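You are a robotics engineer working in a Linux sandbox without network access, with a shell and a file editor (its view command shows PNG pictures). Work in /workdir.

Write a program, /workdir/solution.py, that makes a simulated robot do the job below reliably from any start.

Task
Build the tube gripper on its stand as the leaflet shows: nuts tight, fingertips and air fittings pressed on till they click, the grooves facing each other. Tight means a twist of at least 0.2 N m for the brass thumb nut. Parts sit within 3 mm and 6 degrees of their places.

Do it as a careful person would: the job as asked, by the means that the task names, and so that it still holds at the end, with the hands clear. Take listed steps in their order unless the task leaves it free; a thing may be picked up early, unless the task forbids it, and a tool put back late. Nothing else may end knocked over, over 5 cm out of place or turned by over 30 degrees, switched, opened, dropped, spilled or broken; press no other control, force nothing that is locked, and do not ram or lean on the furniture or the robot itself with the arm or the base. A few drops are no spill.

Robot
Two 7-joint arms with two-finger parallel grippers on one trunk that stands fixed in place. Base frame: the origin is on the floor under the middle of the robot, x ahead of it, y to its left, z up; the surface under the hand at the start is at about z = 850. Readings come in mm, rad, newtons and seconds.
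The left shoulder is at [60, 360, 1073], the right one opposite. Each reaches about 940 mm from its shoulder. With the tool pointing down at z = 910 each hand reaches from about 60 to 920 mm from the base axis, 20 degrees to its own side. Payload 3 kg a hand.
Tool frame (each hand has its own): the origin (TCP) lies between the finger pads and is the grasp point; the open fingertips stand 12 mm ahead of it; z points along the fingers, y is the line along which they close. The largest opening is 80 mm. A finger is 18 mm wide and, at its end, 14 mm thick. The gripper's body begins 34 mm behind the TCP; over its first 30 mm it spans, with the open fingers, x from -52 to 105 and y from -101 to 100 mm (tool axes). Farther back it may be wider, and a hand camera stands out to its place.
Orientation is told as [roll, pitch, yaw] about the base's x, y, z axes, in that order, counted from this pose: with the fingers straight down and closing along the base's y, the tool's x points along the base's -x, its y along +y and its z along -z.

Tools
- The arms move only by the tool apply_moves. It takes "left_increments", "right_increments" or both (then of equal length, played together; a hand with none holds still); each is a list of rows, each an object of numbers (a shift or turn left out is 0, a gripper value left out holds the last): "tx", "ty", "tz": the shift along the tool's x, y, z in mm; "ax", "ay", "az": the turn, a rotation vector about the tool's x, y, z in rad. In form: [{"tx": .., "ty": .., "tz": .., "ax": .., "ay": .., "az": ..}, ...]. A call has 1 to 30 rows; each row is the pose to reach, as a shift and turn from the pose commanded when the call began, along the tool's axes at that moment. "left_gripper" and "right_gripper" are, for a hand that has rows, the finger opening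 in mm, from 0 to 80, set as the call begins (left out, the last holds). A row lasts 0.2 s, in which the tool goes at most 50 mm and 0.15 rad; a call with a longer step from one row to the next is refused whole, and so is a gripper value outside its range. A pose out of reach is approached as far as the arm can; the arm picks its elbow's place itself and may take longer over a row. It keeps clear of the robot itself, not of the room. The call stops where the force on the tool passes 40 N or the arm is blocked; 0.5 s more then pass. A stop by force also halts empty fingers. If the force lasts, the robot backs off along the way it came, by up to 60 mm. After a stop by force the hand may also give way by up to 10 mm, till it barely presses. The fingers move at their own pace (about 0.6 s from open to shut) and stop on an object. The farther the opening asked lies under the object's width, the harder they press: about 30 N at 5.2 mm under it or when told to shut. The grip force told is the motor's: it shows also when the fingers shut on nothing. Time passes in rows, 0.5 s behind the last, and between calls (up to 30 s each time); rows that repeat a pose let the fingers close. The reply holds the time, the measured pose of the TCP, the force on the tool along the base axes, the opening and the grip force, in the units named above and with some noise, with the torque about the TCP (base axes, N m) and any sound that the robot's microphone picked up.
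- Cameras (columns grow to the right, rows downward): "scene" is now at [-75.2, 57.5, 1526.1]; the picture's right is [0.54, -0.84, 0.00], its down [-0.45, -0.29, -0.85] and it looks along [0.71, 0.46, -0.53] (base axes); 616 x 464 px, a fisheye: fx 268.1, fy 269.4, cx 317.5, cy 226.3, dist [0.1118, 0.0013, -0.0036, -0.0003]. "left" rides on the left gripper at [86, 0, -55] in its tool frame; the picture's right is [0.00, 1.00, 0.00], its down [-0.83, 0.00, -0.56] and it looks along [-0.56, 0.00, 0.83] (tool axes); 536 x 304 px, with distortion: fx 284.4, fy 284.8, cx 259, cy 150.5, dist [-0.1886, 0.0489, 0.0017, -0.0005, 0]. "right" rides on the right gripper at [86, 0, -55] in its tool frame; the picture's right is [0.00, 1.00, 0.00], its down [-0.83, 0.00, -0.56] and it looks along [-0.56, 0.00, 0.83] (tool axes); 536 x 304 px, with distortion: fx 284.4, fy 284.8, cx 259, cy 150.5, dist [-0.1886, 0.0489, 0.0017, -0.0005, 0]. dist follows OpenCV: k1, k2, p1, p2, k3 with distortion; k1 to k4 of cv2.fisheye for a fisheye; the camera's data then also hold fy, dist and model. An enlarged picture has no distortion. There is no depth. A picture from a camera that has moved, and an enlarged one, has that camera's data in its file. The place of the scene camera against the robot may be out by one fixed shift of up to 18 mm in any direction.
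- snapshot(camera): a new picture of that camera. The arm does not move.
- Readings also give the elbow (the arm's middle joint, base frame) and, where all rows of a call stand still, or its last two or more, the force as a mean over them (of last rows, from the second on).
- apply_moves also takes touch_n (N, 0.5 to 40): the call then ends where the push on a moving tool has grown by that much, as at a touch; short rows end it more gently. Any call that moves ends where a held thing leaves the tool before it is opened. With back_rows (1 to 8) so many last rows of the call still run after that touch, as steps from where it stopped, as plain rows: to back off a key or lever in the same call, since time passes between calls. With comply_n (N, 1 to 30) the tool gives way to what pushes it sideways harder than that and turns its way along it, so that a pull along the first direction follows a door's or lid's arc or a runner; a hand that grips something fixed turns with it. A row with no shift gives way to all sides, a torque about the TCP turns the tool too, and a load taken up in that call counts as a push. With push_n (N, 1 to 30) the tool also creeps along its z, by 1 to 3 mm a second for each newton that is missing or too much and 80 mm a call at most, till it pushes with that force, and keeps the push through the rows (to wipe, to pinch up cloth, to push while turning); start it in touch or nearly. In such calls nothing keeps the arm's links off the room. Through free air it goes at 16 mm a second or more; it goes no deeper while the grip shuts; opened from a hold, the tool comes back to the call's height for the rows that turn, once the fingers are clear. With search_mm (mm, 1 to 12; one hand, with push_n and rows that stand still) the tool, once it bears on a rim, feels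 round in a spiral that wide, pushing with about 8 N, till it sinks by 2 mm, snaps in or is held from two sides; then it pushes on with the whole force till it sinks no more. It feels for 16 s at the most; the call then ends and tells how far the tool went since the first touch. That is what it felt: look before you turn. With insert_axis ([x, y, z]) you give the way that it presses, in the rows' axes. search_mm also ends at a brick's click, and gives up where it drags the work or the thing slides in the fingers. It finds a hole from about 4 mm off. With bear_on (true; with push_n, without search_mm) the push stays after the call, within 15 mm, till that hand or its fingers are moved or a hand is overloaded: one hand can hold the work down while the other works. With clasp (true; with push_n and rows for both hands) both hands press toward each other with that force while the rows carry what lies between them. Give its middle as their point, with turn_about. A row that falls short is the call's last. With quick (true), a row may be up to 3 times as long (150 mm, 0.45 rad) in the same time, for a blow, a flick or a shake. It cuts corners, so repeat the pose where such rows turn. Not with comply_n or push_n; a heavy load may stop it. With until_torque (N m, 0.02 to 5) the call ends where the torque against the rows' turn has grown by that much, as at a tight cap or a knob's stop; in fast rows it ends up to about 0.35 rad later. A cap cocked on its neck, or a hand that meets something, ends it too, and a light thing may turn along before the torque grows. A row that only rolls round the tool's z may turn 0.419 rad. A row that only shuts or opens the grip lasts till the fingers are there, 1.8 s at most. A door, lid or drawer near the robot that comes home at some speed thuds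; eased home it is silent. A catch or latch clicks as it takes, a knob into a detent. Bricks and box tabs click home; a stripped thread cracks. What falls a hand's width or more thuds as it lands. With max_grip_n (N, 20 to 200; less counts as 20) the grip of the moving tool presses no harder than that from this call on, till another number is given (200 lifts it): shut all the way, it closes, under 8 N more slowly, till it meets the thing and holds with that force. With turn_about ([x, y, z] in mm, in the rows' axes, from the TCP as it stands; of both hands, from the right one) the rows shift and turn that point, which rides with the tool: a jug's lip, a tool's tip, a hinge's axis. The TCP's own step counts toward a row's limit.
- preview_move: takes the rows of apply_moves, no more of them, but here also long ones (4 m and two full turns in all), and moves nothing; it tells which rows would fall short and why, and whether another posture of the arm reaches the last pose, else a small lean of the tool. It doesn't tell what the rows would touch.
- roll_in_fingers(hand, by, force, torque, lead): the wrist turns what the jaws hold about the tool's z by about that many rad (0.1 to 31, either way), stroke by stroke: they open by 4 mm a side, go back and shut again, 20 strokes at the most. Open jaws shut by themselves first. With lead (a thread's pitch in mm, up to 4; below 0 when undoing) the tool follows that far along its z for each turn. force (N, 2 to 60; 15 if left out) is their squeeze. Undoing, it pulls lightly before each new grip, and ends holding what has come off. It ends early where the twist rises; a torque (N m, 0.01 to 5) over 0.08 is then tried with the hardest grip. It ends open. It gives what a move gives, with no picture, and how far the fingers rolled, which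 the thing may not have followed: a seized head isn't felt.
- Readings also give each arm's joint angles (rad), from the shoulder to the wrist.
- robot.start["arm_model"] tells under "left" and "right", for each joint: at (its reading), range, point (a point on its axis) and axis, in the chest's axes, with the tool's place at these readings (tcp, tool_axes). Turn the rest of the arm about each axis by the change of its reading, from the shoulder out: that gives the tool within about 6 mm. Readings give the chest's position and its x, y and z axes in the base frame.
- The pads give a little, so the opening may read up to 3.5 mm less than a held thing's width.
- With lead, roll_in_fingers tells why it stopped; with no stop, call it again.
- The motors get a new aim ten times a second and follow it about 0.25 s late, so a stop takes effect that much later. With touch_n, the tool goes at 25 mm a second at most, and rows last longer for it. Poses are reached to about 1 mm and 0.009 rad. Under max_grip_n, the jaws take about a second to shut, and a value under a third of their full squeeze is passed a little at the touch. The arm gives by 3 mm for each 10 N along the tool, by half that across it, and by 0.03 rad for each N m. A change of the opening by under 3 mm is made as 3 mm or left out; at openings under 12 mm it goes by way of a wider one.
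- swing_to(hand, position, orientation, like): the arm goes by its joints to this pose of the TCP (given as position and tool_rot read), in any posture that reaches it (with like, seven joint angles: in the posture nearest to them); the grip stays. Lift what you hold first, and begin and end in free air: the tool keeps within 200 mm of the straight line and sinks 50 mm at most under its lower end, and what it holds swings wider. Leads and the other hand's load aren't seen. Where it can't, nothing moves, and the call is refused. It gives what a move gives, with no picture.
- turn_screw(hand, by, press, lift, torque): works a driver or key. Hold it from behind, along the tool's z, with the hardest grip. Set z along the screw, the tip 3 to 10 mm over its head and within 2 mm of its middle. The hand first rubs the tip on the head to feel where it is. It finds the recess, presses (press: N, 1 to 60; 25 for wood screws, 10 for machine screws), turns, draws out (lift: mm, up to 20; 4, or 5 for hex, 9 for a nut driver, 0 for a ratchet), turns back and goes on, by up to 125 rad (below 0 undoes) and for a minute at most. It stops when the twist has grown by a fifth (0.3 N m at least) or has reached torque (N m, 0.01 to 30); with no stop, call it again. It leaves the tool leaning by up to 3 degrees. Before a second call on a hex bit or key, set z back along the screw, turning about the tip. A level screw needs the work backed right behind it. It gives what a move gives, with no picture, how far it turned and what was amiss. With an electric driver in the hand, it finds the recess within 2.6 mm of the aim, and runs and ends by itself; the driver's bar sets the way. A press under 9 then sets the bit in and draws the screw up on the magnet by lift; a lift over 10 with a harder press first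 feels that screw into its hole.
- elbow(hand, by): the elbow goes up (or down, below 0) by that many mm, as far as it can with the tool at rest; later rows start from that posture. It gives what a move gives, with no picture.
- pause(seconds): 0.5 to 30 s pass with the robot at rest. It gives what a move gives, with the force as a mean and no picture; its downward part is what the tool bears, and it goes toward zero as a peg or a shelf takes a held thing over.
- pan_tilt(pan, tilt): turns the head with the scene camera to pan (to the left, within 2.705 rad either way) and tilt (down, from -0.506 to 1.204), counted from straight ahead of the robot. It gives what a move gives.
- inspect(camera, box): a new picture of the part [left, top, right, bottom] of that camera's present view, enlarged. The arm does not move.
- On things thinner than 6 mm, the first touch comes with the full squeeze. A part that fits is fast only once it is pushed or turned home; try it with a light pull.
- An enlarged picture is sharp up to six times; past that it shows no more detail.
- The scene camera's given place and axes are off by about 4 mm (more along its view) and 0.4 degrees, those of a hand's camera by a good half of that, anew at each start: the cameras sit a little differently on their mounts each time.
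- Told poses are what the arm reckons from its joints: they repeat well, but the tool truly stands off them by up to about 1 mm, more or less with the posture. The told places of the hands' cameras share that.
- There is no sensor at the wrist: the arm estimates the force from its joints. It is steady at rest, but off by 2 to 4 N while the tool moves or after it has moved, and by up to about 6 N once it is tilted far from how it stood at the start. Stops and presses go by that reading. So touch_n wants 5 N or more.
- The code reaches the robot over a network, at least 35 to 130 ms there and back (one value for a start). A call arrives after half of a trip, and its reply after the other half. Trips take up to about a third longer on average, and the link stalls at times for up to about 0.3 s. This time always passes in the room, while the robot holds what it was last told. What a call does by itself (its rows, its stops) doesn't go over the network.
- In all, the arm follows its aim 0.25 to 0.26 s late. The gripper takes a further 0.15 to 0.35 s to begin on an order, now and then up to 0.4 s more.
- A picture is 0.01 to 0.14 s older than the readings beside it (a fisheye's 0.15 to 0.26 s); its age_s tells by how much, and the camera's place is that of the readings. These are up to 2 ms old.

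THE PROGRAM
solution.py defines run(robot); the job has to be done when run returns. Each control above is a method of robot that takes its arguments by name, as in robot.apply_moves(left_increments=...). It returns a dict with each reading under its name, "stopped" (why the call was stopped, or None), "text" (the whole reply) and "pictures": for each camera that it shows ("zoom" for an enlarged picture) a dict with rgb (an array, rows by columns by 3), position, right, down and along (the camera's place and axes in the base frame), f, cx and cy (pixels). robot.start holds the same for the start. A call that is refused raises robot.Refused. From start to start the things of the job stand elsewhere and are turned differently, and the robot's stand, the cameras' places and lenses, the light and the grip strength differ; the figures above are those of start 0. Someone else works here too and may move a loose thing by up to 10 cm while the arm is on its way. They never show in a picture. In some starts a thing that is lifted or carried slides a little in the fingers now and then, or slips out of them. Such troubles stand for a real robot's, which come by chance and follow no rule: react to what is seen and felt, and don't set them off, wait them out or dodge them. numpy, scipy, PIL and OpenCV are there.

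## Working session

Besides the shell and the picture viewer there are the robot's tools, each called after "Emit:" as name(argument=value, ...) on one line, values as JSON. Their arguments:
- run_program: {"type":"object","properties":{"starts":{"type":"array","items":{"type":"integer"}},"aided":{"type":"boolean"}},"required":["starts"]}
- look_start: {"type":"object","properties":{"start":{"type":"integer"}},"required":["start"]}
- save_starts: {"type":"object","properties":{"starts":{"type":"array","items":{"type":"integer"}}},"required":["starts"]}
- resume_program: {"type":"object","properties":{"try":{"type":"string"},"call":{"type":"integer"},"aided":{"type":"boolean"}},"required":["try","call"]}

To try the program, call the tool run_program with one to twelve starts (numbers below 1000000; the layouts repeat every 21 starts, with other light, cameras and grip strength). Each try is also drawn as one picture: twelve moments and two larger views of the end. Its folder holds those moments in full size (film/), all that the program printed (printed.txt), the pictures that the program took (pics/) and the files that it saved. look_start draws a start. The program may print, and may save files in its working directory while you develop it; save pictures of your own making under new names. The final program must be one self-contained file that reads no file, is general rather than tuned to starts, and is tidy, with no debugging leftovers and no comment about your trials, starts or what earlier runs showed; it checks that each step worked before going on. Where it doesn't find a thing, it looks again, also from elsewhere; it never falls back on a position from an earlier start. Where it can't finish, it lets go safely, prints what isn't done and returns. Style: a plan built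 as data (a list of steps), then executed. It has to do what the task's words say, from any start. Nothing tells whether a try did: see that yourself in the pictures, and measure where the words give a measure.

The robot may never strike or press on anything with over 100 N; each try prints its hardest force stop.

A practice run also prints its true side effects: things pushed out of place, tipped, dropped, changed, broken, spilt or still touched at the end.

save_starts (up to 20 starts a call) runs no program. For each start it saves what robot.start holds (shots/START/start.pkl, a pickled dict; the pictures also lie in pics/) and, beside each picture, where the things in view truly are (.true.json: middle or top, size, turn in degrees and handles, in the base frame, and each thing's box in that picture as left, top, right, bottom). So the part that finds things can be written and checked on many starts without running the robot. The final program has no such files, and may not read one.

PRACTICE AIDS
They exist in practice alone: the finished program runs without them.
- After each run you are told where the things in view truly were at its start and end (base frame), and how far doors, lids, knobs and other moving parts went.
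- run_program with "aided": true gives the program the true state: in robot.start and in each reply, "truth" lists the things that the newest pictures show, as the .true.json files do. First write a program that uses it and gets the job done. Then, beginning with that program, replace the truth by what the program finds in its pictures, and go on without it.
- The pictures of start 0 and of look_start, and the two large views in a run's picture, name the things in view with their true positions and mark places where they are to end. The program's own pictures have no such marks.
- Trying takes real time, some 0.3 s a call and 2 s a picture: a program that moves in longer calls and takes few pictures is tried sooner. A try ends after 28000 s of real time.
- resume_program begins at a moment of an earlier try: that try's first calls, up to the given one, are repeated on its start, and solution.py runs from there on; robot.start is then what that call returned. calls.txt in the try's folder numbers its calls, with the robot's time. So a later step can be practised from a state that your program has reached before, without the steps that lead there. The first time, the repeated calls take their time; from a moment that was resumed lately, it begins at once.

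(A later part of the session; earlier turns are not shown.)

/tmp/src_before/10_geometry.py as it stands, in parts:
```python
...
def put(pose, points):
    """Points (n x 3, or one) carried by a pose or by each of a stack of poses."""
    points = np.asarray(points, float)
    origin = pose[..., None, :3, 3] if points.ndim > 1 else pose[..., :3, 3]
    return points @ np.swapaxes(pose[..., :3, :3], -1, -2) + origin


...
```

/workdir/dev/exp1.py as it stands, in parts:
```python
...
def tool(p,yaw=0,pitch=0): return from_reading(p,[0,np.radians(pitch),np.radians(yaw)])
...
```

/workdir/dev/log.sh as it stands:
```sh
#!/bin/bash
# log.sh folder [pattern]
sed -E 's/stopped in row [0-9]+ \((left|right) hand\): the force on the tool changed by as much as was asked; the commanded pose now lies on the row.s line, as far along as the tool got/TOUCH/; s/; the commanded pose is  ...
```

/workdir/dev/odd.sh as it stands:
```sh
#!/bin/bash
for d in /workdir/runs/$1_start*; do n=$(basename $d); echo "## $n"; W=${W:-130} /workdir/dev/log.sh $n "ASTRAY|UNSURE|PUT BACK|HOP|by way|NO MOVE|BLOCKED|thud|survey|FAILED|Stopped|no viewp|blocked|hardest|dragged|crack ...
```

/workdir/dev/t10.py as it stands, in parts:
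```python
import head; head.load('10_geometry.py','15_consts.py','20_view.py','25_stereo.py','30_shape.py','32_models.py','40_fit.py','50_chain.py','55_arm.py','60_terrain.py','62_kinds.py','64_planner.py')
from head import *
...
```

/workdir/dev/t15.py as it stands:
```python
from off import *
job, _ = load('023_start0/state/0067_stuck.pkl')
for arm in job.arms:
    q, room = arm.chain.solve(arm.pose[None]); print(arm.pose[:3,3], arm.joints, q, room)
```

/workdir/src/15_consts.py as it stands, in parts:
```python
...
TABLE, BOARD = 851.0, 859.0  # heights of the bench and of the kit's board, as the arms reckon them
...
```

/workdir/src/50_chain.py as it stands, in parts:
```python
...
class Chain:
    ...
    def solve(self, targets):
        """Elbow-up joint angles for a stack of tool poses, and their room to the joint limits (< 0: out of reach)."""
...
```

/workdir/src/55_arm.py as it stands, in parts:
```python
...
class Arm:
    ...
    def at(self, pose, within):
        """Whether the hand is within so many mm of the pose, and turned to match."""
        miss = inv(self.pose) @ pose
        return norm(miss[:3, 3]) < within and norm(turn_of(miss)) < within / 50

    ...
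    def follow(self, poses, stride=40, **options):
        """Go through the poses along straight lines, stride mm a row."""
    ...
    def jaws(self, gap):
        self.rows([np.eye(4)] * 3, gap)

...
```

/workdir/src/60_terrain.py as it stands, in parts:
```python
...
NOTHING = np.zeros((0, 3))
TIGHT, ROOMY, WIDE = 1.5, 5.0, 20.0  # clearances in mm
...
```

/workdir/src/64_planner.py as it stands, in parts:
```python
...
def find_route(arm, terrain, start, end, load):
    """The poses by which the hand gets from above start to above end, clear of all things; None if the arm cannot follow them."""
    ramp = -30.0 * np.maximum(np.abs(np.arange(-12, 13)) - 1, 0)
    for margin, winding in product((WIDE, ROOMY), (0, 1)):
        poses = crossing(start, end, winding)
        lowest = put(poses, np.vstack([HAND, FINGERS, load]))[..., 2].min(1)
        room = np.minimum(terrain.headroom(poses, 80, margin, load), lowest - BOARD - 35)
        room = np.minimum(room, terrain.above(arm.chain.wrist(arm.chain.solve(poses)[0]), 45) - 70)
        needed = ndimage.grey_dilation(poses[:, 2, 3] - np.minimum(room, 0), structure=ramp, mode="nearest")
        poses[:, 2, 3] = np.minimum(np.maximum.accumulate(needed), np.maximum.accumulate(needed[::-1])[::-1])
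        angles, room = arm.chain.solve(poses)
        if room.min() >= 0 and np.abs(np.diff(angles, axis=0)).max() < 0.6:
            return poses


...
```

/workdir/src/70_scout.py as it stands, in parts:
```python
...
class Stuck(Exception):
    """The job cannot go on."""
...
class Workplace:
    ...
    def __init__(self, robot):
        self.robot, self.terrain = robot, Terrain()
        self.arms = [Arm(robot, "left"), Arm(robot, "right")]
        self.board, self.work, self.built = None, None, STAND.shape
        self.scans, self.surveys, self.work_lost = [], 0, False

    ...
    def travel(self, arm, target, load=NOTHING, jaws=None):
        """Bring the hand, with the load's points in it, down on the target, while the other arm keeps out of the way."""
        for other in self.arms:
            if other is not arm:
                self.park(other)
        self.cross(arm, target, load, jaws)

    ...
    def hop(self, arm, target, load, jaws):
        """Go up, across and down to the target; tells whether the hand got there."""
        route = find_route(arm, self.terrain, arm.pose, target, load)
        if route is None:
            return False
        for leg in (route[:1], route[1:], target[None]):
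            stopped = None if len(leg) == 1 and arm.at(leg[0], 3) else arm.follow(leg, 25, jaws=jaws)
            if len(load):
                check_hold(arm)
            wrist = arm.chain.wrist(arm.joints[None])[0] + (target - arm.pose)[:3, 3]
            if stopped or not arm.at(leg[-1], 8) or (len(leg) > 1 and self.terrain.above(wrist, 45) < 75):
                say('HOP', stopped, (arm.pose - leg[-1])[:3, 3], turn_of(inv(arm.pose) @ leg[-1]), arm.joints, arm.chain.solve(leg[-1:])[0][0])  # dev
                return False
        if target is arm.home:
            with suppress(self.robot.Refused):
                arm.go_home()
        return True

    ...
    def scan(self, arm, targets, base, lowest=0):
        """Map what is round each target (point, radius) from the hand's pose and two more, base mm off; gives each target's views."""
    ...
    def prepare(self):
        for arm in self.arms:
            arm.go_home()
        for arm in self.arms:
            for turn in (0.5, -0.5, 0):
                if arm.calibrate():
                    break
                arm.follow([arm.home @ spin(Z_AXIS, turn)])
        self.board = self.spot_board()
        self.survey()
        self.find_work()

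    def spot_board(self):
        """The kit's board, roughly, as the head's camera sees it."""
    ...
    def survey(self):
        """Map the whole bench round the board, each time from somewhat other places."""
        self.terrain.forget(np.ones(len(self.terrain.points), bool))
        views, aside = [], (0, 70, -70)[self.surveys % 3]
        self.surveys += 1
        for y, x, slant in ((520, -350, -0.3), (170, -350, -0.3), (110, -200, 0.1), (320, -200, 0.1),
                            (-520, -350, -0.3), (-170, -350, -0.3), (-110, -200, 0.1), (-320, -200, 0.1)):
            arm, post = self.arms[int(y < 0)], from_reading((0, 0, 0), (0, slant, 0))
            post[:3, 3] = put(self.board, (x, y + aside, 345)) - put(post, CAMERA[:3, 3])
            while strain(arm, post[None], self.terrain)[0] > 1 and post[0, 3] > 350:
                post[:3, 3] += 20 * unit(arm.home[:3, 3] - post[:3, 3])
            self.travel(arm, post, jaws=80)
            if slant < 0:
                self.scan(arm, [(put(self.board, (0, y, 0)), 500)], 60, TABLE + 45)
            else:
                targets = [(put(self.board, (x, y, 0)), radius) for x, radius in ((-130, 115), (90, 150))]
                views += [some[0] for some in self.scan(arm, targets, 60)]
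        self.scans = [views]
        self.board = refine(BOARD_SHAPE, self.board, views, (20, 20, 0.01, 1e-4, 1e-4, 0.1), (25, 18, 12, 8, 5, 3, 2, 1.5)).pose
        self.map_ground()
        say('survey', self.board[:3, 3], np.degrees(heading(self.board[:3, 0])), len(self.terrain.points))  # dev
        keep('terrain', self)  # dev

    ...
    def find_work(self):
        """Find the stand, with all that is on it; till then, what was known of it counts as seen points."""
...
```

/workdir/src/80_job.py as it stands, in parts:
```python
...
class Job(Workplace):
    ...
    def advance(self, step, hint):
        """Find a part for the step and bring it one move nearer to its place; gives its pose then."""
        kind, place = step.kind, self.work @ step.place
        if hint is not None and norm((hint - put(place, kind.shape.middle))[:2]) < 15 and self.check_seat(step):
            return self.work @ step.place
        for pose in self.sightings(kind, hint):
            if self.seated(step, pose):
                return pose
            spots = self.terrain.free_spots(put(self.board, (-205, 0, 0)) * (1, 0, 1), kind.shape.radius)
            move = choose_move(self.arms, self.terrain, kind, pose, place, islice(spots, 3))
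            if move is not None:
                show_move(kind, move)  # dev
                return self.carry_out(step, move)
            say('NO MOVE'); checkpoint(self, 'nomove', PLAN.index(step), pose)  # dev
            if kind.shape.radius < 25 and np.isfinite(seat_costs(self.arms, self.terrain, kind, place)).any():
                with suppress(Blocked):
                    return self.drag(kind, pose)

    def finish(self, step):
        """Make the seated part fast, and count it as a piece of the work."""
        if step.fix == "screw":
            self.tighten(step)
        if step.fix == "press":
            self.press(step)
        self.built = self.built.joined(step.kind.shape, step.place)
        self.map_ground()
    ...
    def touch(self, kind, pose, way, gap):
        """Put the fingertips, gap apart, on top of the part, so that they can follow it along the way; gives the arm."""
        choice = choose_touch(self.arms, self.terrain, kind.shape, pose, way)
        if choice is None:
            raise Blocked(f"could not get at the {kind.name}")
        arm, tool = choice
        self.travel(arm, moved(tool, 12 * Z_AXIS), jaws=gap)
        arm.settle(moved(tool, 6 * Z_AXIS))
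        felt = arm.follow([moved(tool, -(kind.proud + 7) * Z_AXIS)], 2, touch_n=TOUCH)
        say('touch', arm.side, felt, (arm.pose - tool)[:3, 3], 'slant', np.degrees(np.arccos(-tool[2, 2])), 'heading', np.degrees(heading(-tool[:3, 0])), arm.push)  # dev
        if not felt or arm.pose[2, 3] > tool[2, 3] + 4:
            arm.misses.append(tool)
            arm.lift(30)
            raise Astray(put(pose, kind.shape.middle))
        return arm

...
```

```bash
cd /workdir; dev/e.sh <<'EOF'
sub('70_scout.py', "stopped = None if len(leg) == 1 and arm.at(leg[0], 3) else arm.follow(leg, 25, jaws=jaws)", "stopped = None if len(leg) == 1 and arm.at(leg[0], 3) else arm.follow(leg, 25, jaws=jaws)")
sub('70_scout.py', '''        if target is arm.home:
''', '''        if jaws is not None and abs(arm.gap - jaws) > 2:
            arm.jaws(jaws)
        if target is arm.home:
''')
sub('64_planner.py', '''    for margin, winding in product((WIDE, ROOMY), (0, 1)):''', '''    stretched = arm.chain.solve(start[None])[1][0] < 0
    for margin, winding in product((WIDE, ROOMY), (0, 1)):''')
sub('64_planner.py', '''        if room.min() >= 0 and np.abs''', '''        excused = stretched & (norm(poses[:, :3, 3] - start[:3, 3], axis=1) < 80)
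        if (excused | (room >= 0)).all() and np.abs''')
sub('70_scout.py', '''        self.survey()
        self.find_work()

''', '''        self.survey()

''')
sub('70_scout.py', "self.scans, self.surveys, self.work_lost = [], 0, False", "self.scans, self.surveys, self.work_lost = [], 0, True")
sub('70_scout.py', '''            self.travel(arm, post, jaws=80)
            if slant < 0:
                self.scan(arm, [(put(self.board, (0, y, 0)), 500)], 60, TABLE + 45)
            else:
                targets = [(put(self.board, (x, y, 0)), radius) for x, radius in ((-130, 115), (90, 150))]
                views += [some[0] for some in self.scan(arm, targets, 60)]
''', '''            with suppress(Blocked):
                self.travel(arm, post, jaws=80)
                if slant < 0:
                    self.scan(arm, [(put(self.board, (0, y, 0)), 500)], 60, TABLE + 45)
                else:
                    targets = [(put(self.board, (x, y, 0)), radius) for x, radius in ((-130, 115), (90, 150))]
                    views += [some[0] for some in self.scan(arm, targets, 60)]
        if not views:
            raise Stuck("could not look over the bench")
''')
sub('80_job.py', "np.degrees(np.arccos(-tool[2, 2]))", "np.degrees(np.arccos(min(1, -tool[2, 2])))")
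EOF
python build.py; cat >> dev/t15.py <<'EOF'
arm = job.arms[1]; r = find_route(arm, job.terrain, arm.pose, arm.home, NOTHING); print(None if r is None else r[:4, :3, 3])
EOF
cd dev; python t15.py
```

```text
1812 lines
[ 419.81  471.27 1200.24] [-0.27 -0.57 -0.02  2.29 -0.01  1.43 -0.29] [[-0.2  -0.58 -0.08  2.29 -0.04  1.43 -0.26]] [0.74]
[ 653.2    66.68 1145.74] [ 0.47  0.95  0.49  0.43 -0.34  1.88  0.7 ] [[0.58 0.86 0.07 0.62 0.01 1.81 0.63]] [-1.]
[[ 653.2    66.68 1147.55]
 [ 645.42   48.79 1149.36]
 [ 637.65   30.9  1151.17]
 [ 629.88   13.01 1152.98]]
```

Emit:
run_program(starts=[0,8,10,11,12,13,14,15])

```text
start 0: the program ran to its end; ended at 1032 s after 718 calls; force stops 0; side effects: none; picture: runs/024_start0/film.png
truly, at the start (base frame, mm): service stand middle [782.0, 154.0, 873.0], turned -89.0 degrees; gripper body middle [840.0, 390.0, 891.0], turned -22.0 degrees; gripper finger middle [609.0, 423.0, 877.0], turned 99.0 degrees; jaw sensor middle [739.0, -145.0, 879.0], turned -31.0 degrees; gripper finger middle [660.0, 144.0, 885.0], turned 121.0 degrees; jaw sensor middle [619.0, -85.0, 871.0], turned -56.0 degrees; grooved fingertip middle [786.0, -53.0, 869.0], turned -79.0 degrees; brass thumb nut middle [798.0, -124.0, 866.0], turned 55.0 degrees; air fitting middle [683.0, 88.0, 865.0], turned 68.0 degrees; grooved fingertip middle [761.0, 18.0, 869.0], turned -174.0 degrees; brass thumb nut middle [879.0, 154.0, 866.0], turned 101.0 degrees; air fitting middle [850.0, -146.0, 865.0], turned -94.0 degrees
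truly, at the end (base frame, mm): service stand middle [782.0, 154.0, 873.0], turned -89.0 degrees; gripper body middle [778.0, 154.0, 908.0], turned -90.0 degrees; gripper finger middle [794.0, 115.0, 949.0], turned -89.0 degrees; jaw sensor middle [739.0, -145.0, 879.0], turned -31.0 degrees; gripper finger middle [793.0, 193.0, 949.0], turned 92.0 degrees; jaw sensor middle [619.0, -85.0, 871.0], turned -56.0 degrees; grooved fingertip middle [786.0, -53.0, 869.0], turned -79.0 degrees; brass thumb nut middle [794.0, 96.0, 939.0], turned 61.0 degrees; air fitting middle [685.0, 87.0, 865.0], turned -20.0 degrees; grooved fingertip middle [761.0, 18.0, 869.0], turned -174.0 degrees; brass thumb nut middle [879.0, 154.0, 866.0], turned 101.0 degrees; air fitting middle [851.0, -146.0, 865.0], turned -13.0 degrees; blank tube middle [671.0, 626.0, 905.0], turned -90.0 degrees; sample tube middle [671.0, 678.0, 905.0], turned -90.0 degrees
Stopped: found no thumb nut that a hand could take
Not done: left thumb nut, right fingertip, left fingertip, right air fitting, left air fitting, right jaw sensor, left jaw sensor

start 8: the program ran to its end; ended at 1225 s after 843 calls; force stops 0; side effects: none; picture: runs/024_start8/film.png
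truly, at the start (base frame, mm): service stand middle [618.0, 210.0, 873.0], turned -90.0 degrees; gripper body middle [699.0, 487.0, 891.0], turned -96.0 degrees; gripper finger middle [501.0, 463.0, 885.0], turned 123.0 degrees; jaw sensor middle [575.0, 31.0, 879.0], turned -137.0 degrees; gripper finger middle [486.0, 328.0, 885.0], turned -93.0 degrees; jaw sensor middle [486.0, -29.0, 879.0], turned 17.0 degrees; grooved fingertip middle [770.0, 67.0, 861.0], turned 115.0 degrees; brass thumb nut middle [635.0, 373.0, 866.0], turned 129.0 degrees; air fitting middle [552.0, -140.0, 857.0], turned 22.0 degrees; grooved fingertip middle [754.0, -79.0, 859.0], turned 91.0 degrees; brass thumb nut middle [765.0, 252.0, 858.0], turned 16.0 degrees; air fitting middle [603.0, -96.0, 865.0], turned -17.0 degrees; gripper kit board middle [610.0, 210.0, 860.0], turned -90.0 degrees; gripper leaflet middle [902.0, 296.0, 983.0], turned -90.0 degrees
truly, at the end (base frame, mm): service stand middle [619.0, 210.0, 873.0], turned -90.0 degrees; gripper body middle [614.0, 210.0, 908.0], turned -90.0 degrees; gripper finger middle [630.0, 249.0, 949.0], turned 91.0 degrees; jaw sensor middle [589.0, 156.0, 900.0], turned -101.0 degrees; gripper finger middle [631.0, 171.0, 949.0], turned -91.0 degrees; jaw sensor middle [589.0, 264.0, 900.0], turned 63.0 degrees; grooved fingertip middle [631.0, 223.0, 975.0], turned 89.0 degrees; brass thumb nut middle [630.0, 152.0, 939.0], turned 10.0 degrees; air fitting middle [588.0, 228.0, 898.0], turned -179.0 degrees; grooved fingertip middle [631.0, 196.0, 975.0], turned -90.0 degrees; brass thumb nut middle [630.0, 268.0, 939.0], turned -63.0 degrees; air fitting middle [588.0, 192.0, 898.0], turned 163.0 degrees; sample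 tube middle [521.0, 728.0, 905.0], turned -90.0 degrees; cream tube rack middle [535.0, 740.0, 881.0], turned -90.0 degrees
The gripper is built.

start 10: the program ran to its end; ended at 822 s after 566 calls; force stops 0; side effects: none; picture: runs/024_start10/film.png
truly, at the start (base frame, mm): service stand middle [618.0, 210.0, 873.0], turned -90.0 degrees; gripper body middle [694.0, 405.0, 891.0], turned -170.0 degrees; gripper finger middle [490.0, 511.0, 885.0], turned 120.0 degrees; jaw sensor middle [509.0, 266.0, 879.0], turned -46.0 degrees; gripper finger middle [508.0, 210.0, 885.0], turned -160.0 degrees; jaw sensor middle [470.0, -11.0, 871.0], turned -21.0 degrees; grooved fingertip middle [782.0, -77.0, 861.0], turned -26.0 degrees; brass thumb nut middle [635.0, -14.0, 866.0], turned 47.0 degrees; air fitting middle [549.0, -85.0, 865.0], turned -160.0 degrees; grooved fingertip middle [603.0, 40.0, 869.0], turned -44.0 degrees; brass thumb nut middle [704.0, -43.0, 866.0], turned -19.0 degrees; air fitting middle [605.0, -92.0, 865.0], turned 50.0 degrees; gripper kit board middle [610.0, 210.0, 860.0], turned -90.0 degrees; blank tube middle [521.0, 676.0, 905.0], turned -90.0 degrees; glass test tube middle [547.0, 727.0, 905.0], turned -90.0 degrees; lab beaker middle [680.0, 690.0, 897.0], turned -70.0 degrees
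truly, at the end (base frame, mm): service stand middle [618.0, 210.0, 873.0], turned -90.0 degrees; gripper body middle [685.0, 397.0, 891.0], turned -172.0 degrees; gripper finger middle [491.0, 511.0, 885.0], turned 120.0 degrees; jaw sensor middle [509.0, 266.0, 879.0], turned -46.0 degrees; gripper finger middle [509.0, 210.0, 885.0], turned -159.0 degrees; jaw sensor middle [470.0, -11.0, 871.0], turned -21.0 degrees; grooved fingertip middle [782.0, -77.0, 861.0], turned -26.0 degrees; brass thumb nut middle [635.0, -14.0, 866.0], turned 47.0 degrees; air fitting middle [550.0, -87.0, 865.0], turned -72.0 degrees; grooved fingertip middle [603.0, 40.0, 869.0], turned -44.0 degrees; brass thumb nut middle [704.0, -43.0, 866.0], turned -19.0 degrees; air fitting middle [607.0, -94.0, 865.0], turned -37.0 degrees; blank tube middle [521.0, 676.0, 905.0], turned -90.0 degrees; sample tube middle [521.0, 728.0, 905.0], turned -90.0 degrees; glass test tube middle [547.0, 727.0, 905.0], turned -90.0 degrees; cream tube rack middle [535.0, 740.0, 881.0], turned -90.0 degrees
Stopped: could not fit the gripper body
Not done: body on the stand, right finger, left finger, right thumb nut, left thumb nut, right fingertip, left fingertip, right air fitting, left air fitting, right jaw sensor, left jaw sensor

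start 11: the program ran to its end; ended at 1447 s after 1005 calls; force stops 0; side effects: none; picture: runs/024_start11/film.png
truly, at the start (base frame, mm): service stand middle [668.0, 60.0, 873.0], turned -90.0 degrees; gripper body middle [686.0, 398.0, 889.0], turned -169.0 degrees; gripper finger middle [568.0, 57.0, 885.0], turned 3.0 degrees; jaw sensor middle [724.0, -290.0, 871.0], turned -44.0 degrees; gripper finger middle [564.0, 271.0, 885.0], turned -127.0 degrees; jaw sensor middle [553.0, 114.0, 879.0], turned -116.0 degrees; grooved fingertip middle [803.0, 81.0, 860.0], turned 76.0 degrees; brass thumb nut middle [732.0, -220.0, 866.0], turned -56.0 degrees; air fitting middle [514.0, -56.0, 857.0], turned 28.0 degrees; grooved fingertip middle [778.0, -61.0, 869.0], turned -63.0 degrees; brass thumb nut middle [823.0, -163.0, 858.0], turned -13.0 degrees; air fitting middle [627.0, -301.0, 857.0], turned 116.0 degrees; gripper kit board middle [660.0, 60.0, 860.0], turned -90.0 degrees; blank tube middle [571.0, 526.0, 905.0], turned -90.0 degrees; gripper leaflet middle [937.0, 104.0, 983.0], turned -86.0 degrees; lab beaker middle [730.0, 540.0, 897.0], turned -70.0 degrees
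truly, at the end (base frame, mm): service stand middle [669.0, 61.0, 873.0], turned -90.0 degrees; gripper body middle [665.0, 61.0, 908.0], turned -90.0 degrees; gripper finger middle [681.0, 100.0, 949.0], turned 92.0 degrees; jaw sensor middle [639.0, 7.0, 900.0], turned -1.0 degrees; gripper finger middle [681.0, 22.0, 949.0], turned -89.0 degrees; jaw sensor middle [639.0, 115.0, 900.0], turned -143.0 degrees; grooved fingertip middle [803.0, 81.0, 860.0], turned 76.0 degrees; brass thumb nut middle [681.0, 3.0, 939.0], turned -51.0 degrees; air fitting middle [639.0, 79.0, 898.0], turned 157.0 degrees; grooved fingertip middle [681.0, 48.0, 975.0], turned -90.0 degrees; brass thumb nut middle [681.0, 119.0, 939.0], turned -9.0 degrees; air fitting middle [639.0, 43.0, 898.0], turned -148.0 degrees; blank tube middle [571.0, 526.0, 905.0], turned -90.0 degrees; cream tube rack middle [585.0, 590.0, 881.0], turned -90.0 degrees; lab beaker middle [730.0, 540.0, 897.0], turned -70.0 degrees
FAILED left fingertip found no fingertip that a hand could take
The gripper is built.

start 12: the program ran to its end; ended at 1264 s after 879 calls; force stops 0; side effects: none; picture: runs/024_start12/film.png
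truly, at the start (base frame, mm): service stand middle [653.0, 45.0, 873.0], turned -90.0 degrees; gripper body middle [704.0, 247.0, 891.0], turned 16.0 degrees; gripper finger middle [551.0, 155.0, 885.0], turned 29.0 degrees; jaw sensor middle [550.0, -122.0, 879.0], turned -146.0 degrees; gripper finger middle [654.0, 428.0, 877.0], turned -143.0 degrees; jaw sensor middle [616.0, -204.0, 879.0], turned -57.0 degrees; grooved fingertip middle [784.0, -2.0, 860.0], turned 0.0 degrees; brass thumb nut middle [737.0, -202.0, 866.0], turned -107.0 degrees; air fitting middle [549.0, 216.0, 865.0], turned -46.0 degrees; grooved fingertip middle [741.0, 137.0, 869.0], turned -53.0 degrees; brass thumb nut middle [761.0, -155.0, 866.0], turned 15.0 degrees; air fitting middle [724.0, -262.0, 865.0], turned -52.0 degrees; blank tube middle [571.0, 526.0, 905.0], turned -90.0 degrees; glass test tube middle [597.0, 577.0, 905.0], turned -90.0 degrees; sample tube middle [571.0, 578.0, 905.0], turned -90.0 degrees; lab beaker middle [730.0, 540.0, 897.0], turned -70.0 degrees
truly, at the end (base frame, mm): service stand middle [653.0, 45.0, 873.0], turned -90.0 degrees; gripper body middle [649.0, 44.0, 908.0], turned -90.0 degrees; gripper finger middle [665.0, 6.0, 949.0], turned -89.0 degrees; jaw sensor middle [624.0, -10.0, 900.0], turned -106.0 degrees; gripper finger middle [665.0, 83.0, 949.0], turned 91.0 degrees; jaw sensor middle [623.0, 98.0, 900.0], turned -35.0 degrees; grooved fingertip middle [665.0, 58.0, 975.0], turned 90.0 degrees; brass thumb nut middle [665.0, -14.0, 939.0], turned -102.0 degrees; air fitting middle [623.0, 62.0, 898.0], turned 141.0 degrees; grooved fingertip middle [665.0, 31.0, 975.0], turned -90.0 degrees; brass thumb nut middle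 [665.0, 102.0, 939.0], turned -49.0 degrees; air fitting middle [623.0, 26.0, 898.0], turned -171.0 degrees; blank tube middle [571.0, 526.0, 905.0], turned -90.0 degrees; sample tube middle [571.0, 578.0, 905.0], turned -90.0 degrees; glass test tube middle [597.0, 577.0, 905.0], turned -90.0 degrees; cream tube rack middle [585.0, 590.0, 881.0], turned -90.0 degrees
The gripper is built.

start 13: the program ran to its end; ended at 1509 s after 1016 calls; force stops 0; side effects: none; picture: runs/024_start13/film.png
truly, at the start (base frame, mm): service stand middle [674.0, 75.0, 873.0], turned -91.0 degrees; gripper body middle [748.0, 347.0, 891.0], turned 118.0 degrees; gripper finger middle [551.0, 220.0, 885.0], turned 147.0 degrees; jaw sensor middle [637.0, -199.0, 879.0], turned 139.0 degrees; gripper finger middle [629.0, 272.0, 885.0], turned 166.0 degrees; jaw sensor middle [516.0, -121.0, 871.0], turned -123.0 degrees; grooved fingertip middle [716.0, -142.0, 869.0], turned -32.0 degrees; brass thumb nut middle [789.0, 12.0, 866.0], turned -80.0 degrees; air fitting middle [513.0, 7.0, 857.0], turned 16.0 degrees; grooved fingertip middle [815.0, -77.0, 860.0], turned 62.0 degrees; brass thumb nut middle [807.0, 63.0, 863.0], turned 86.0 degrees; air fitting middle [549.0, -270.0, 857.0], turned -148.0 degrees; gripper kit board middle [666.0, 75.0, 860.0], turned -91.0 degrees; gripper leaflet middle [950.0, 117.0, 983.0], turned -91.0 degrees
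truly, at the end (base frame, mm): service stand middle [675.0, 75.0, 873.0], turned -91.0 degrees; gripper body middle [671.0, 75.0, 908.0], turned -91.0 degrees; gripper finger middle [688.0, 114.0, 949.0], turned 90.0 degrees; jaw sensor middle [646.0, 130.0, 900.0], turned 119.0 degrees; gripper finger middle [687.0, 36.0, 949.0], turned -91.0 degrees; jaw sensor middle [645.0, 22.0, 900.0], turned -79.0 degrees; grooved fingertip middle [688.0, 88.0, 975.0], turned 89.0 degrees; brass thumb nut middle [686.0, 17.0, 939.0], turned 30.0 degrees; air fitting middle [646.0, 93.0, 898.0], turned 143.0 degrees; grooved fingertip middle [687.0, 62.0, 975.0], turned -91.0 degrees; brass thumb nut middle [688.0, 133.0, 939.0], turned -130.0 degrees; air fitting middle [645.0, 58.0, 898.0], turned -168.0 degrees; blank tube middle [571.0, 526.0, 905.0], turned -90.0 degrees; cream tube rack middle [585.0, 590.0, 881.0], turned -90.0 degrees; lab beaker middle [730.0, 540.0, 897.0], turned -70.0 degrees
The gripper is built.

start 14: the program ran to its end; ended at 517 s after 402 calls; force stops 0; side effects: none; picture: runs/024_start14/film.png
truly, at the start (base frame, mm): service stand middle [624.0, 158.0, 873.0], turned -89.0 degrees; gripper body middle [731.0, 416.0, 891.0], turned -88.0 degrees; gripper finger middle [472.0, 336.0, 877.0], turned -96.0 degrees; jaw sensor middle [527.0, 175.0, 879.0], turned 156.0 degrees; gripper finger middle [557.0, 409.0, 885.0], turned -55.0 degrees; jaw sensor middle [527.0, -54.0, 879.0], turned -128.0 degrees; grooved fingertip middle [763.0, 2.0, 860.0], turned 62.0 degrees; brass thumb nut middle [710.0, 260.0, 866.0], turned -98.0 degrees; air fitting middle [521.0, 30.0, 865.0], turned 57.0 degrees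; grooved fingertip middle [728.0, -52.0, 869.0], turned -176.0 degrees; brass thumb nut middle [696.0, -126.0, 866.0], turned 9.0 degrees; air fitting middle [596.0, -140.0, 865.0], turned 130.0 degrees; blank tube middle [521.0, 626.0, 905.0], turned -90.0 degrees; gripper kit board middle [616.0, 158.0, 860.0], turned -89.0 degrees; sample tube middle [521.0, 678.0, 905.0], turned -90.0 degrees; glass test tube middle [547.0, 677.0, 905.0], turned -90.0 degrees
truly, at the end (base frame, mm): service stand middle [624.0, 158.0, 873.0], turned -89.0 degrees; gripper body middle [731.0, 416.0, 891.0], turned -88.0 degrees; gripper finger middle [472.0, 336.0, 877.0], turned -96.0 degrees; jaw sensor middle [527.0, 175.0, 879.0], turned 156.0 degrees; gripper finger middle [557.0, 409.0, 885.0], turned -55.0 degrees; jaw sensor middle [527.0, -54.0, 879.0], turned -128.0 degrees; grooved fingertip middle [763.0, 2.0, 860.0], turned 62.0 degrees; brass thumb nut middle [710.0, 260.0, 866.0], turned -98.0 degrees; air fitting middle [521.0, 30.0, 865.0], turned 57.0 degrees; grooved fingertip middle [728.0, -52.0, 869.0], turned -176.0 degrees; brass thumb nut middle [696.0, -126.0, 866.0], turned 9.0 degrees; air fitting middle [596.0, -140.0, 865.0], turned 130.0 degrees; blank tube middle [521.0, 626.0, 905.0], turned -90.0 degrees; sample tube middle [521.0, 678.0, 905.0], turned -90.0 degrees; glass test tube middle [547.0, 677.0, 905.0], turned -90.0 degrees; cream tube rack middle [535.0, 690.0, 881.0], turned -90.0 degrees
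Stopped: found no gripper body that a hand could take
Not done: body on the stand, right finger, left finger, right thumb nut, left thumb nut, right fingertip, left fingertip, right air fitting, left air fitting, right jaw sensor, left jaw sensor

start 15: the program ran to its end; ended at 1522 s after 949 calls; force stops 0; side effects: none; picture: runs/024_start15/film.png
truly, at the start (base frame, mm): service stand middle [618.0, 160.0, 873.0], turned -90.0 degrees; gripper body middle [684.0, 463.0, 891.0], turned 51.0 degrees; gripper finger middle [424.0, 378.0, 859.0], turned 144.0 degrees; jaw sensor middle [537.0, -130.0, 879.0], turned -8.0 degrees; gripper finger middle [453.0, 246.0, 877.0], turned -147.0 degrees; jaw sensor middle [464.0, 32.0, 871.0], turned -7.0 degrees; grooved fingertip middle [720.0, 34.0, 869.0], turned -47.0 degrees; brass thumb nut middle [756.0, 202.0, 858.0], turned -4.0 degrees; air fitting middle [523.0, 54.0, 865.0], turned -7.0 degrees; grooved fingertip middle [761.0, -74.0, 861.0], turned -150.0 degrees; brass thumb nut middle [661.0, -39.0, 866.0], turned -149.0 degrees; air fitting middle [526.0, 150.0, 865.0], turned -61.0 degrees; gripper kit board middle [610.0, 160.0, 860.0], turned -90.0 degrees
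truly, at the end (base frame, mm): service stand middle [618.0, 160.0, 873.0], turned -90.0 degrees; gripper body middle [615.0, 160.0, 908.0], turned -90.0 degrees; gripper finger middle [631.0, 200.0, 949.0], turned 89.0 degrees; jaw sensor middle [589.0, 214.0, 900.0], turned 111.0 degrees; gripper finger middle [631.0, 121.0, 949.0], turned -91.0 degrees; jaw sensor middle [589.0, 106.0, 900.0], turned 88.0 degrees; grooved fingertip middle [631.0, 174.0, 975.0], turned 89.0 degrees; brass thumb nut middle [631.0, 218.0, 939.0], turned -72.0 degrees; air fitting middle [589.0, 142.0, 898.0], turned 159.0 degrees; grooved fingertip middle [631.0, 147.0, 975.0], turned -90.0 degrees; brass thumb nut middle [631.0, 102.0, 939.0], turned -167.0 degrees; air fitting middle [589.0, 178.0, 898.0], turned -172.0 degrees; blank tube middle [521.0, 626.0, 905.0], turned -90.0 degrees; sample tube middle [521.0, 678.0, 905.0], turned -90.0 degrees; glass test tube middle [547.0, 677.0, 905.0], turned -90.0 degrees; cream tube rack middle [535.0, 690.0, 881.0], turned -90.0 degrees
The gripper is built.
```

```bash
cd /workdir; N=30 W=165 dev/odd.sh 024
```

```text
## 024_start0
 201 275s NO MOVE
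 255 368s ASTRAY (array([575.57, 42.94, 907.34]),)
 449 640s examine left thumb nut 0.30 score -13 col 0.02 at [746.1 452. 861.3] up [0.99 0. 0.1 ] low 848.4 UNSURE
 513 708s survey [771.76 153.71 859. ] 0.5 94677
 527 736s NO MOVE
 541 764s examine right thumb nut 0.21 score -25 col 0.31 at [752. -143.2 869.1] up [0.53 0.02 0.85] low 858.6 UNSURE
 551 779s examine right thumb nut 0.18 score -31 col 0.02 at [630.3 -95.4 863.5] up [0.99 -0.01 0.16] low 850.4 UNSURE
 565 803s examine left thumb nut 0.33 score -10 col 0.06 at [680.9 85.8 873.2] up [-0.9 0.06 -0.42] low 858.4 UNSURE
 580 829s examine right thumb nut 0.44 score 4 col 0.03 at [847. -151.9 873.8] up [0.99 0.15 -0. ] low 861.3 UNSURE
 650 905s survey [771.56 153.69 858.99] 0.5 101380
 664 932s NO MOVE
 679 961s examine right thumb nut 0.36 score -6 col 0.02 at [724.3 -161.1 874.3] up [0.99 0. 0.15] low 861.3 UNSURE
 695 989s examine left thumb nut 0.14 score -32 col 0.02 at [688.2 99. 871.6] up [0.8 0.17 0.58] low 859.2 UNSURE
 713 1020s examine right thumb nut 0.38 score -3 col 0.06 at [865.9 -146.9 870.2] up [1. 0. 0.05] low 857.4 UNSURE
Stopped: found no thumb nut that a hand could take
## 024_start10
 111 132s HOP None [2.03 -1.43 11.6 ] [-0.01 -0.01 0. ] [-0.11 0.12 0.4 2.28 -0.07 0.76 -1.22] [0.22 0.12 0.07 2.3 -0.01 0.72 -1.27]
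 111 132s by way of home
 112 133s HOP None [-2. 1.3 -11.91] [0.01 0. -0. ] [-0.11 0.11 0.4 2.3 -0.07 0.74 -1.23] [0.22 0.09 0.07 2.27 -0.01 0.79 -1.26]
 112 133s by way of home
 112 133s PUT BACK
 141 179s HOP None [1.95 -1.2 11.83] [0.01 0.01 0. ] [0.27 0.11 0.02 2.28 -0.01 0.77 1.87] [0.22 0.12 0.07 2.3 -0.01 0.72 1.87]
 141 179s by way of home
 142 180s HOP None [-1.7 1.1 -12.37] [-0.01 -0. -0. ] [0.27 0.1 0.02 2.29 -0.01 0.75 1.87] [0.22 0.09 0.07 2.27 -0.01 0.8 1.87]
 142 180s by way of home
 142 180s PUT BACK
 170 220s HOP None [3.44 -0.96 14.19] [-0.01 -0. 0. ] [-0.03 0.12 0.32 2.27 -0.05 0.77 -1.24] [0.22 0.12 0.07 2.3 -0.01 0.72 -1.27]
 170 220s by way of home
 171 221s HOP None [-2.9 0.4 -12.07] [0.01 0. 0. ] [-0.03 0.1 0.32 2.29 -0.05 0.76 -1.24] [0.22 0.09 0.07 2.26 -0.01 0.8 -1.27]
 171 221s by way of home
 171 221s PUT BACK
 200 268s HOP None [3.15 -1.27 13.79] [0.01 0.01 0.01] [0.36 0.11 -0.07 2.27 0.01 0.77 1.87] [0.22 0.12 0.07 2.3 -0.01 0.72 1.87]
 200 268s by way of home
 201 269s HOP None [-2.7 0.8 -12.08] [-0.01 -0. -0. ] [0.36 0.1 -0.07 2.29 0. 0.75 1.87] [0.22 0.09 0.07 2.26 -0.01 0.8 1.88]
 201 269s by way of home
 201 269s PUT BACK
 229 309s HOP None [1.8 -0.37 11.41] [-0.01 -0. -0. ] [0.03 0.12 0.26 2.28 -0.04 0.76 -1.25] [0.22 0.12 0.07 2.3 -0.01 0.72 -1.27]
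 229 309s by way of home
 230 310s HOP None [-2.2 0. -11.53] [0.01 0. 0. ] [0.03 0.1 0.26 2.3 -0.04 0.74 -1.25] [0.22 0.09 0.07 2.27 -0.01 0.79 -1.28]
 230 310s by way of home
 230 310s PUT BACK
 259 357s HOP None [2.06 -0.47 11.43] [0.01 -0. 0. ] [0.39 0.11 -0.1 2.28 0.02 0.76 1.85] [0.22 0.12 0.07 2.3 -0.01 0.72 1.87]
 259 357s by way of home
 260 358s HOP None [-1.6 0.5 -11.77] [-0.01 0. 0.01] [0.39 0.1 -0.1 2.29 0.01 0.75 1.86] [0.22 0.09 0.07 2.27 -0. 0.8 1.87]
 260 358s by way of home
 260 358s PUT BACK
## 024_start11
 163 199s examine right finger 0.53 score 44 at [566.7 -225.2 853.7] up [-0.05 -1. 0.04] low 842.8 UNSURE
 579 797s NO MOVE
 649 884s survey [659.59 60.48 858.99] 0.19 110054
 661 907s NO MOVE
 729 989s survey [660.13 60.5 858.99] 0.16 107100
 742 1012s NO MOVE
 742 1012s FAILED left fingertip found no fingertip that a hand could take
FAILED left fingertip found no fingertip that a hand could take
## 024_start12
## 024_start13
## 024_start14
 101 105s NO MOVE
 110 120s examine left gripper body 0.28 score -161 at [529.8 141.3 895.4] up [0. 0.11 0.99] low 858.1 UNSURE
 125 146s examine right gripper body 0.46 score 37 at [527.3 -74.8 879.7] up [-0. -0.16 -0.99] low 843.9 UNSURE
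 139 170s examine left gripper body 0.35 score -55 at [870.5 117.5 899.2] up [-0.05 0.12 0.99] low 858.5 UNSURE
 149 189s examine left gripper body 0.44 score 30 at [535.6 682.4 884.6] up [0. 0.28 -0.96] low 856.4 UNSURE
 215 251s survey [615.98 157.61 859. ] 0.51 107687
 228 273s examine left gripper body 0.50 score 66 at [546. 656.9 884.4] up [-0.02 -0.18 -0.98] low 847.4 UNSURE
 237 287s NO MOVE
 246 302s examine left gripper body 0.20 score -129 at [517.9 384.8 886.7] up [0.01 -0.07 -1. ] low 851.9 UNSURE
 258 322s examine right gripper body 0.14 score -318 col 0.03 at [576.1 -369.2 903.3] up [0.04 0.12 0.99] low 863.1 UNSURE
 271 344s examine left gripper body 0.38 score -20 col 0.51 at [838.2 105.6 900.8] up [-0. 0.1 0.99] low 863.9 UNSURE
 341 412s survey [615.8 157.88 859. ] 0.47 115351
 354 433s NO MOVE
 363 448s NO MOVE
 375 469s examine right gripper body 0.23 score -96 at [923.6 -302.2 889. ] up [-0.09 -0. -1. ] low 850.8 UNSURE
 390 494s examine left gripper body 0.15 score -324 col 0.07 at [806.2 37.1 884.5] up [-0.33 -0.02 0.94] low 829.0 UNSURE
 400 511s examine left gripper body 0.28 score -55 at [419.9 379.5 895.9] up [-0. -0.33 -0.95] low 858.3 UNSURE
Stopped: found no gripper body that a hand could take
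## 024_start15
 633 964s pregrasp fingertip 0.08 score -34 col 0.20 at [724.1 32.8 870. ] up [-0. -0. 1.] low 859.0 d [3.21 -0.11 0. ] [0. 0. -0.1] deg UNSURE
 633 964s ASTRAY (array([720.85, 32.95, 870.04]),)
 647 990s examine left fingertip 0.41 score 1 col 0.07 at [740.1 31.9 861.8] up [0.44 -0.9 0.01] low 848.5 UNSURE
## 024_start8
 676 950s HOP None [0.4 -0.59 0.49] [-0. 0. 0.] [-0.21 0.77 0.73 1.45 -0.05 1.55 -2.35] [0.26 0.64 0.08 1.44 0.31 1.59 -2.58]
 676 950s by way of home
```

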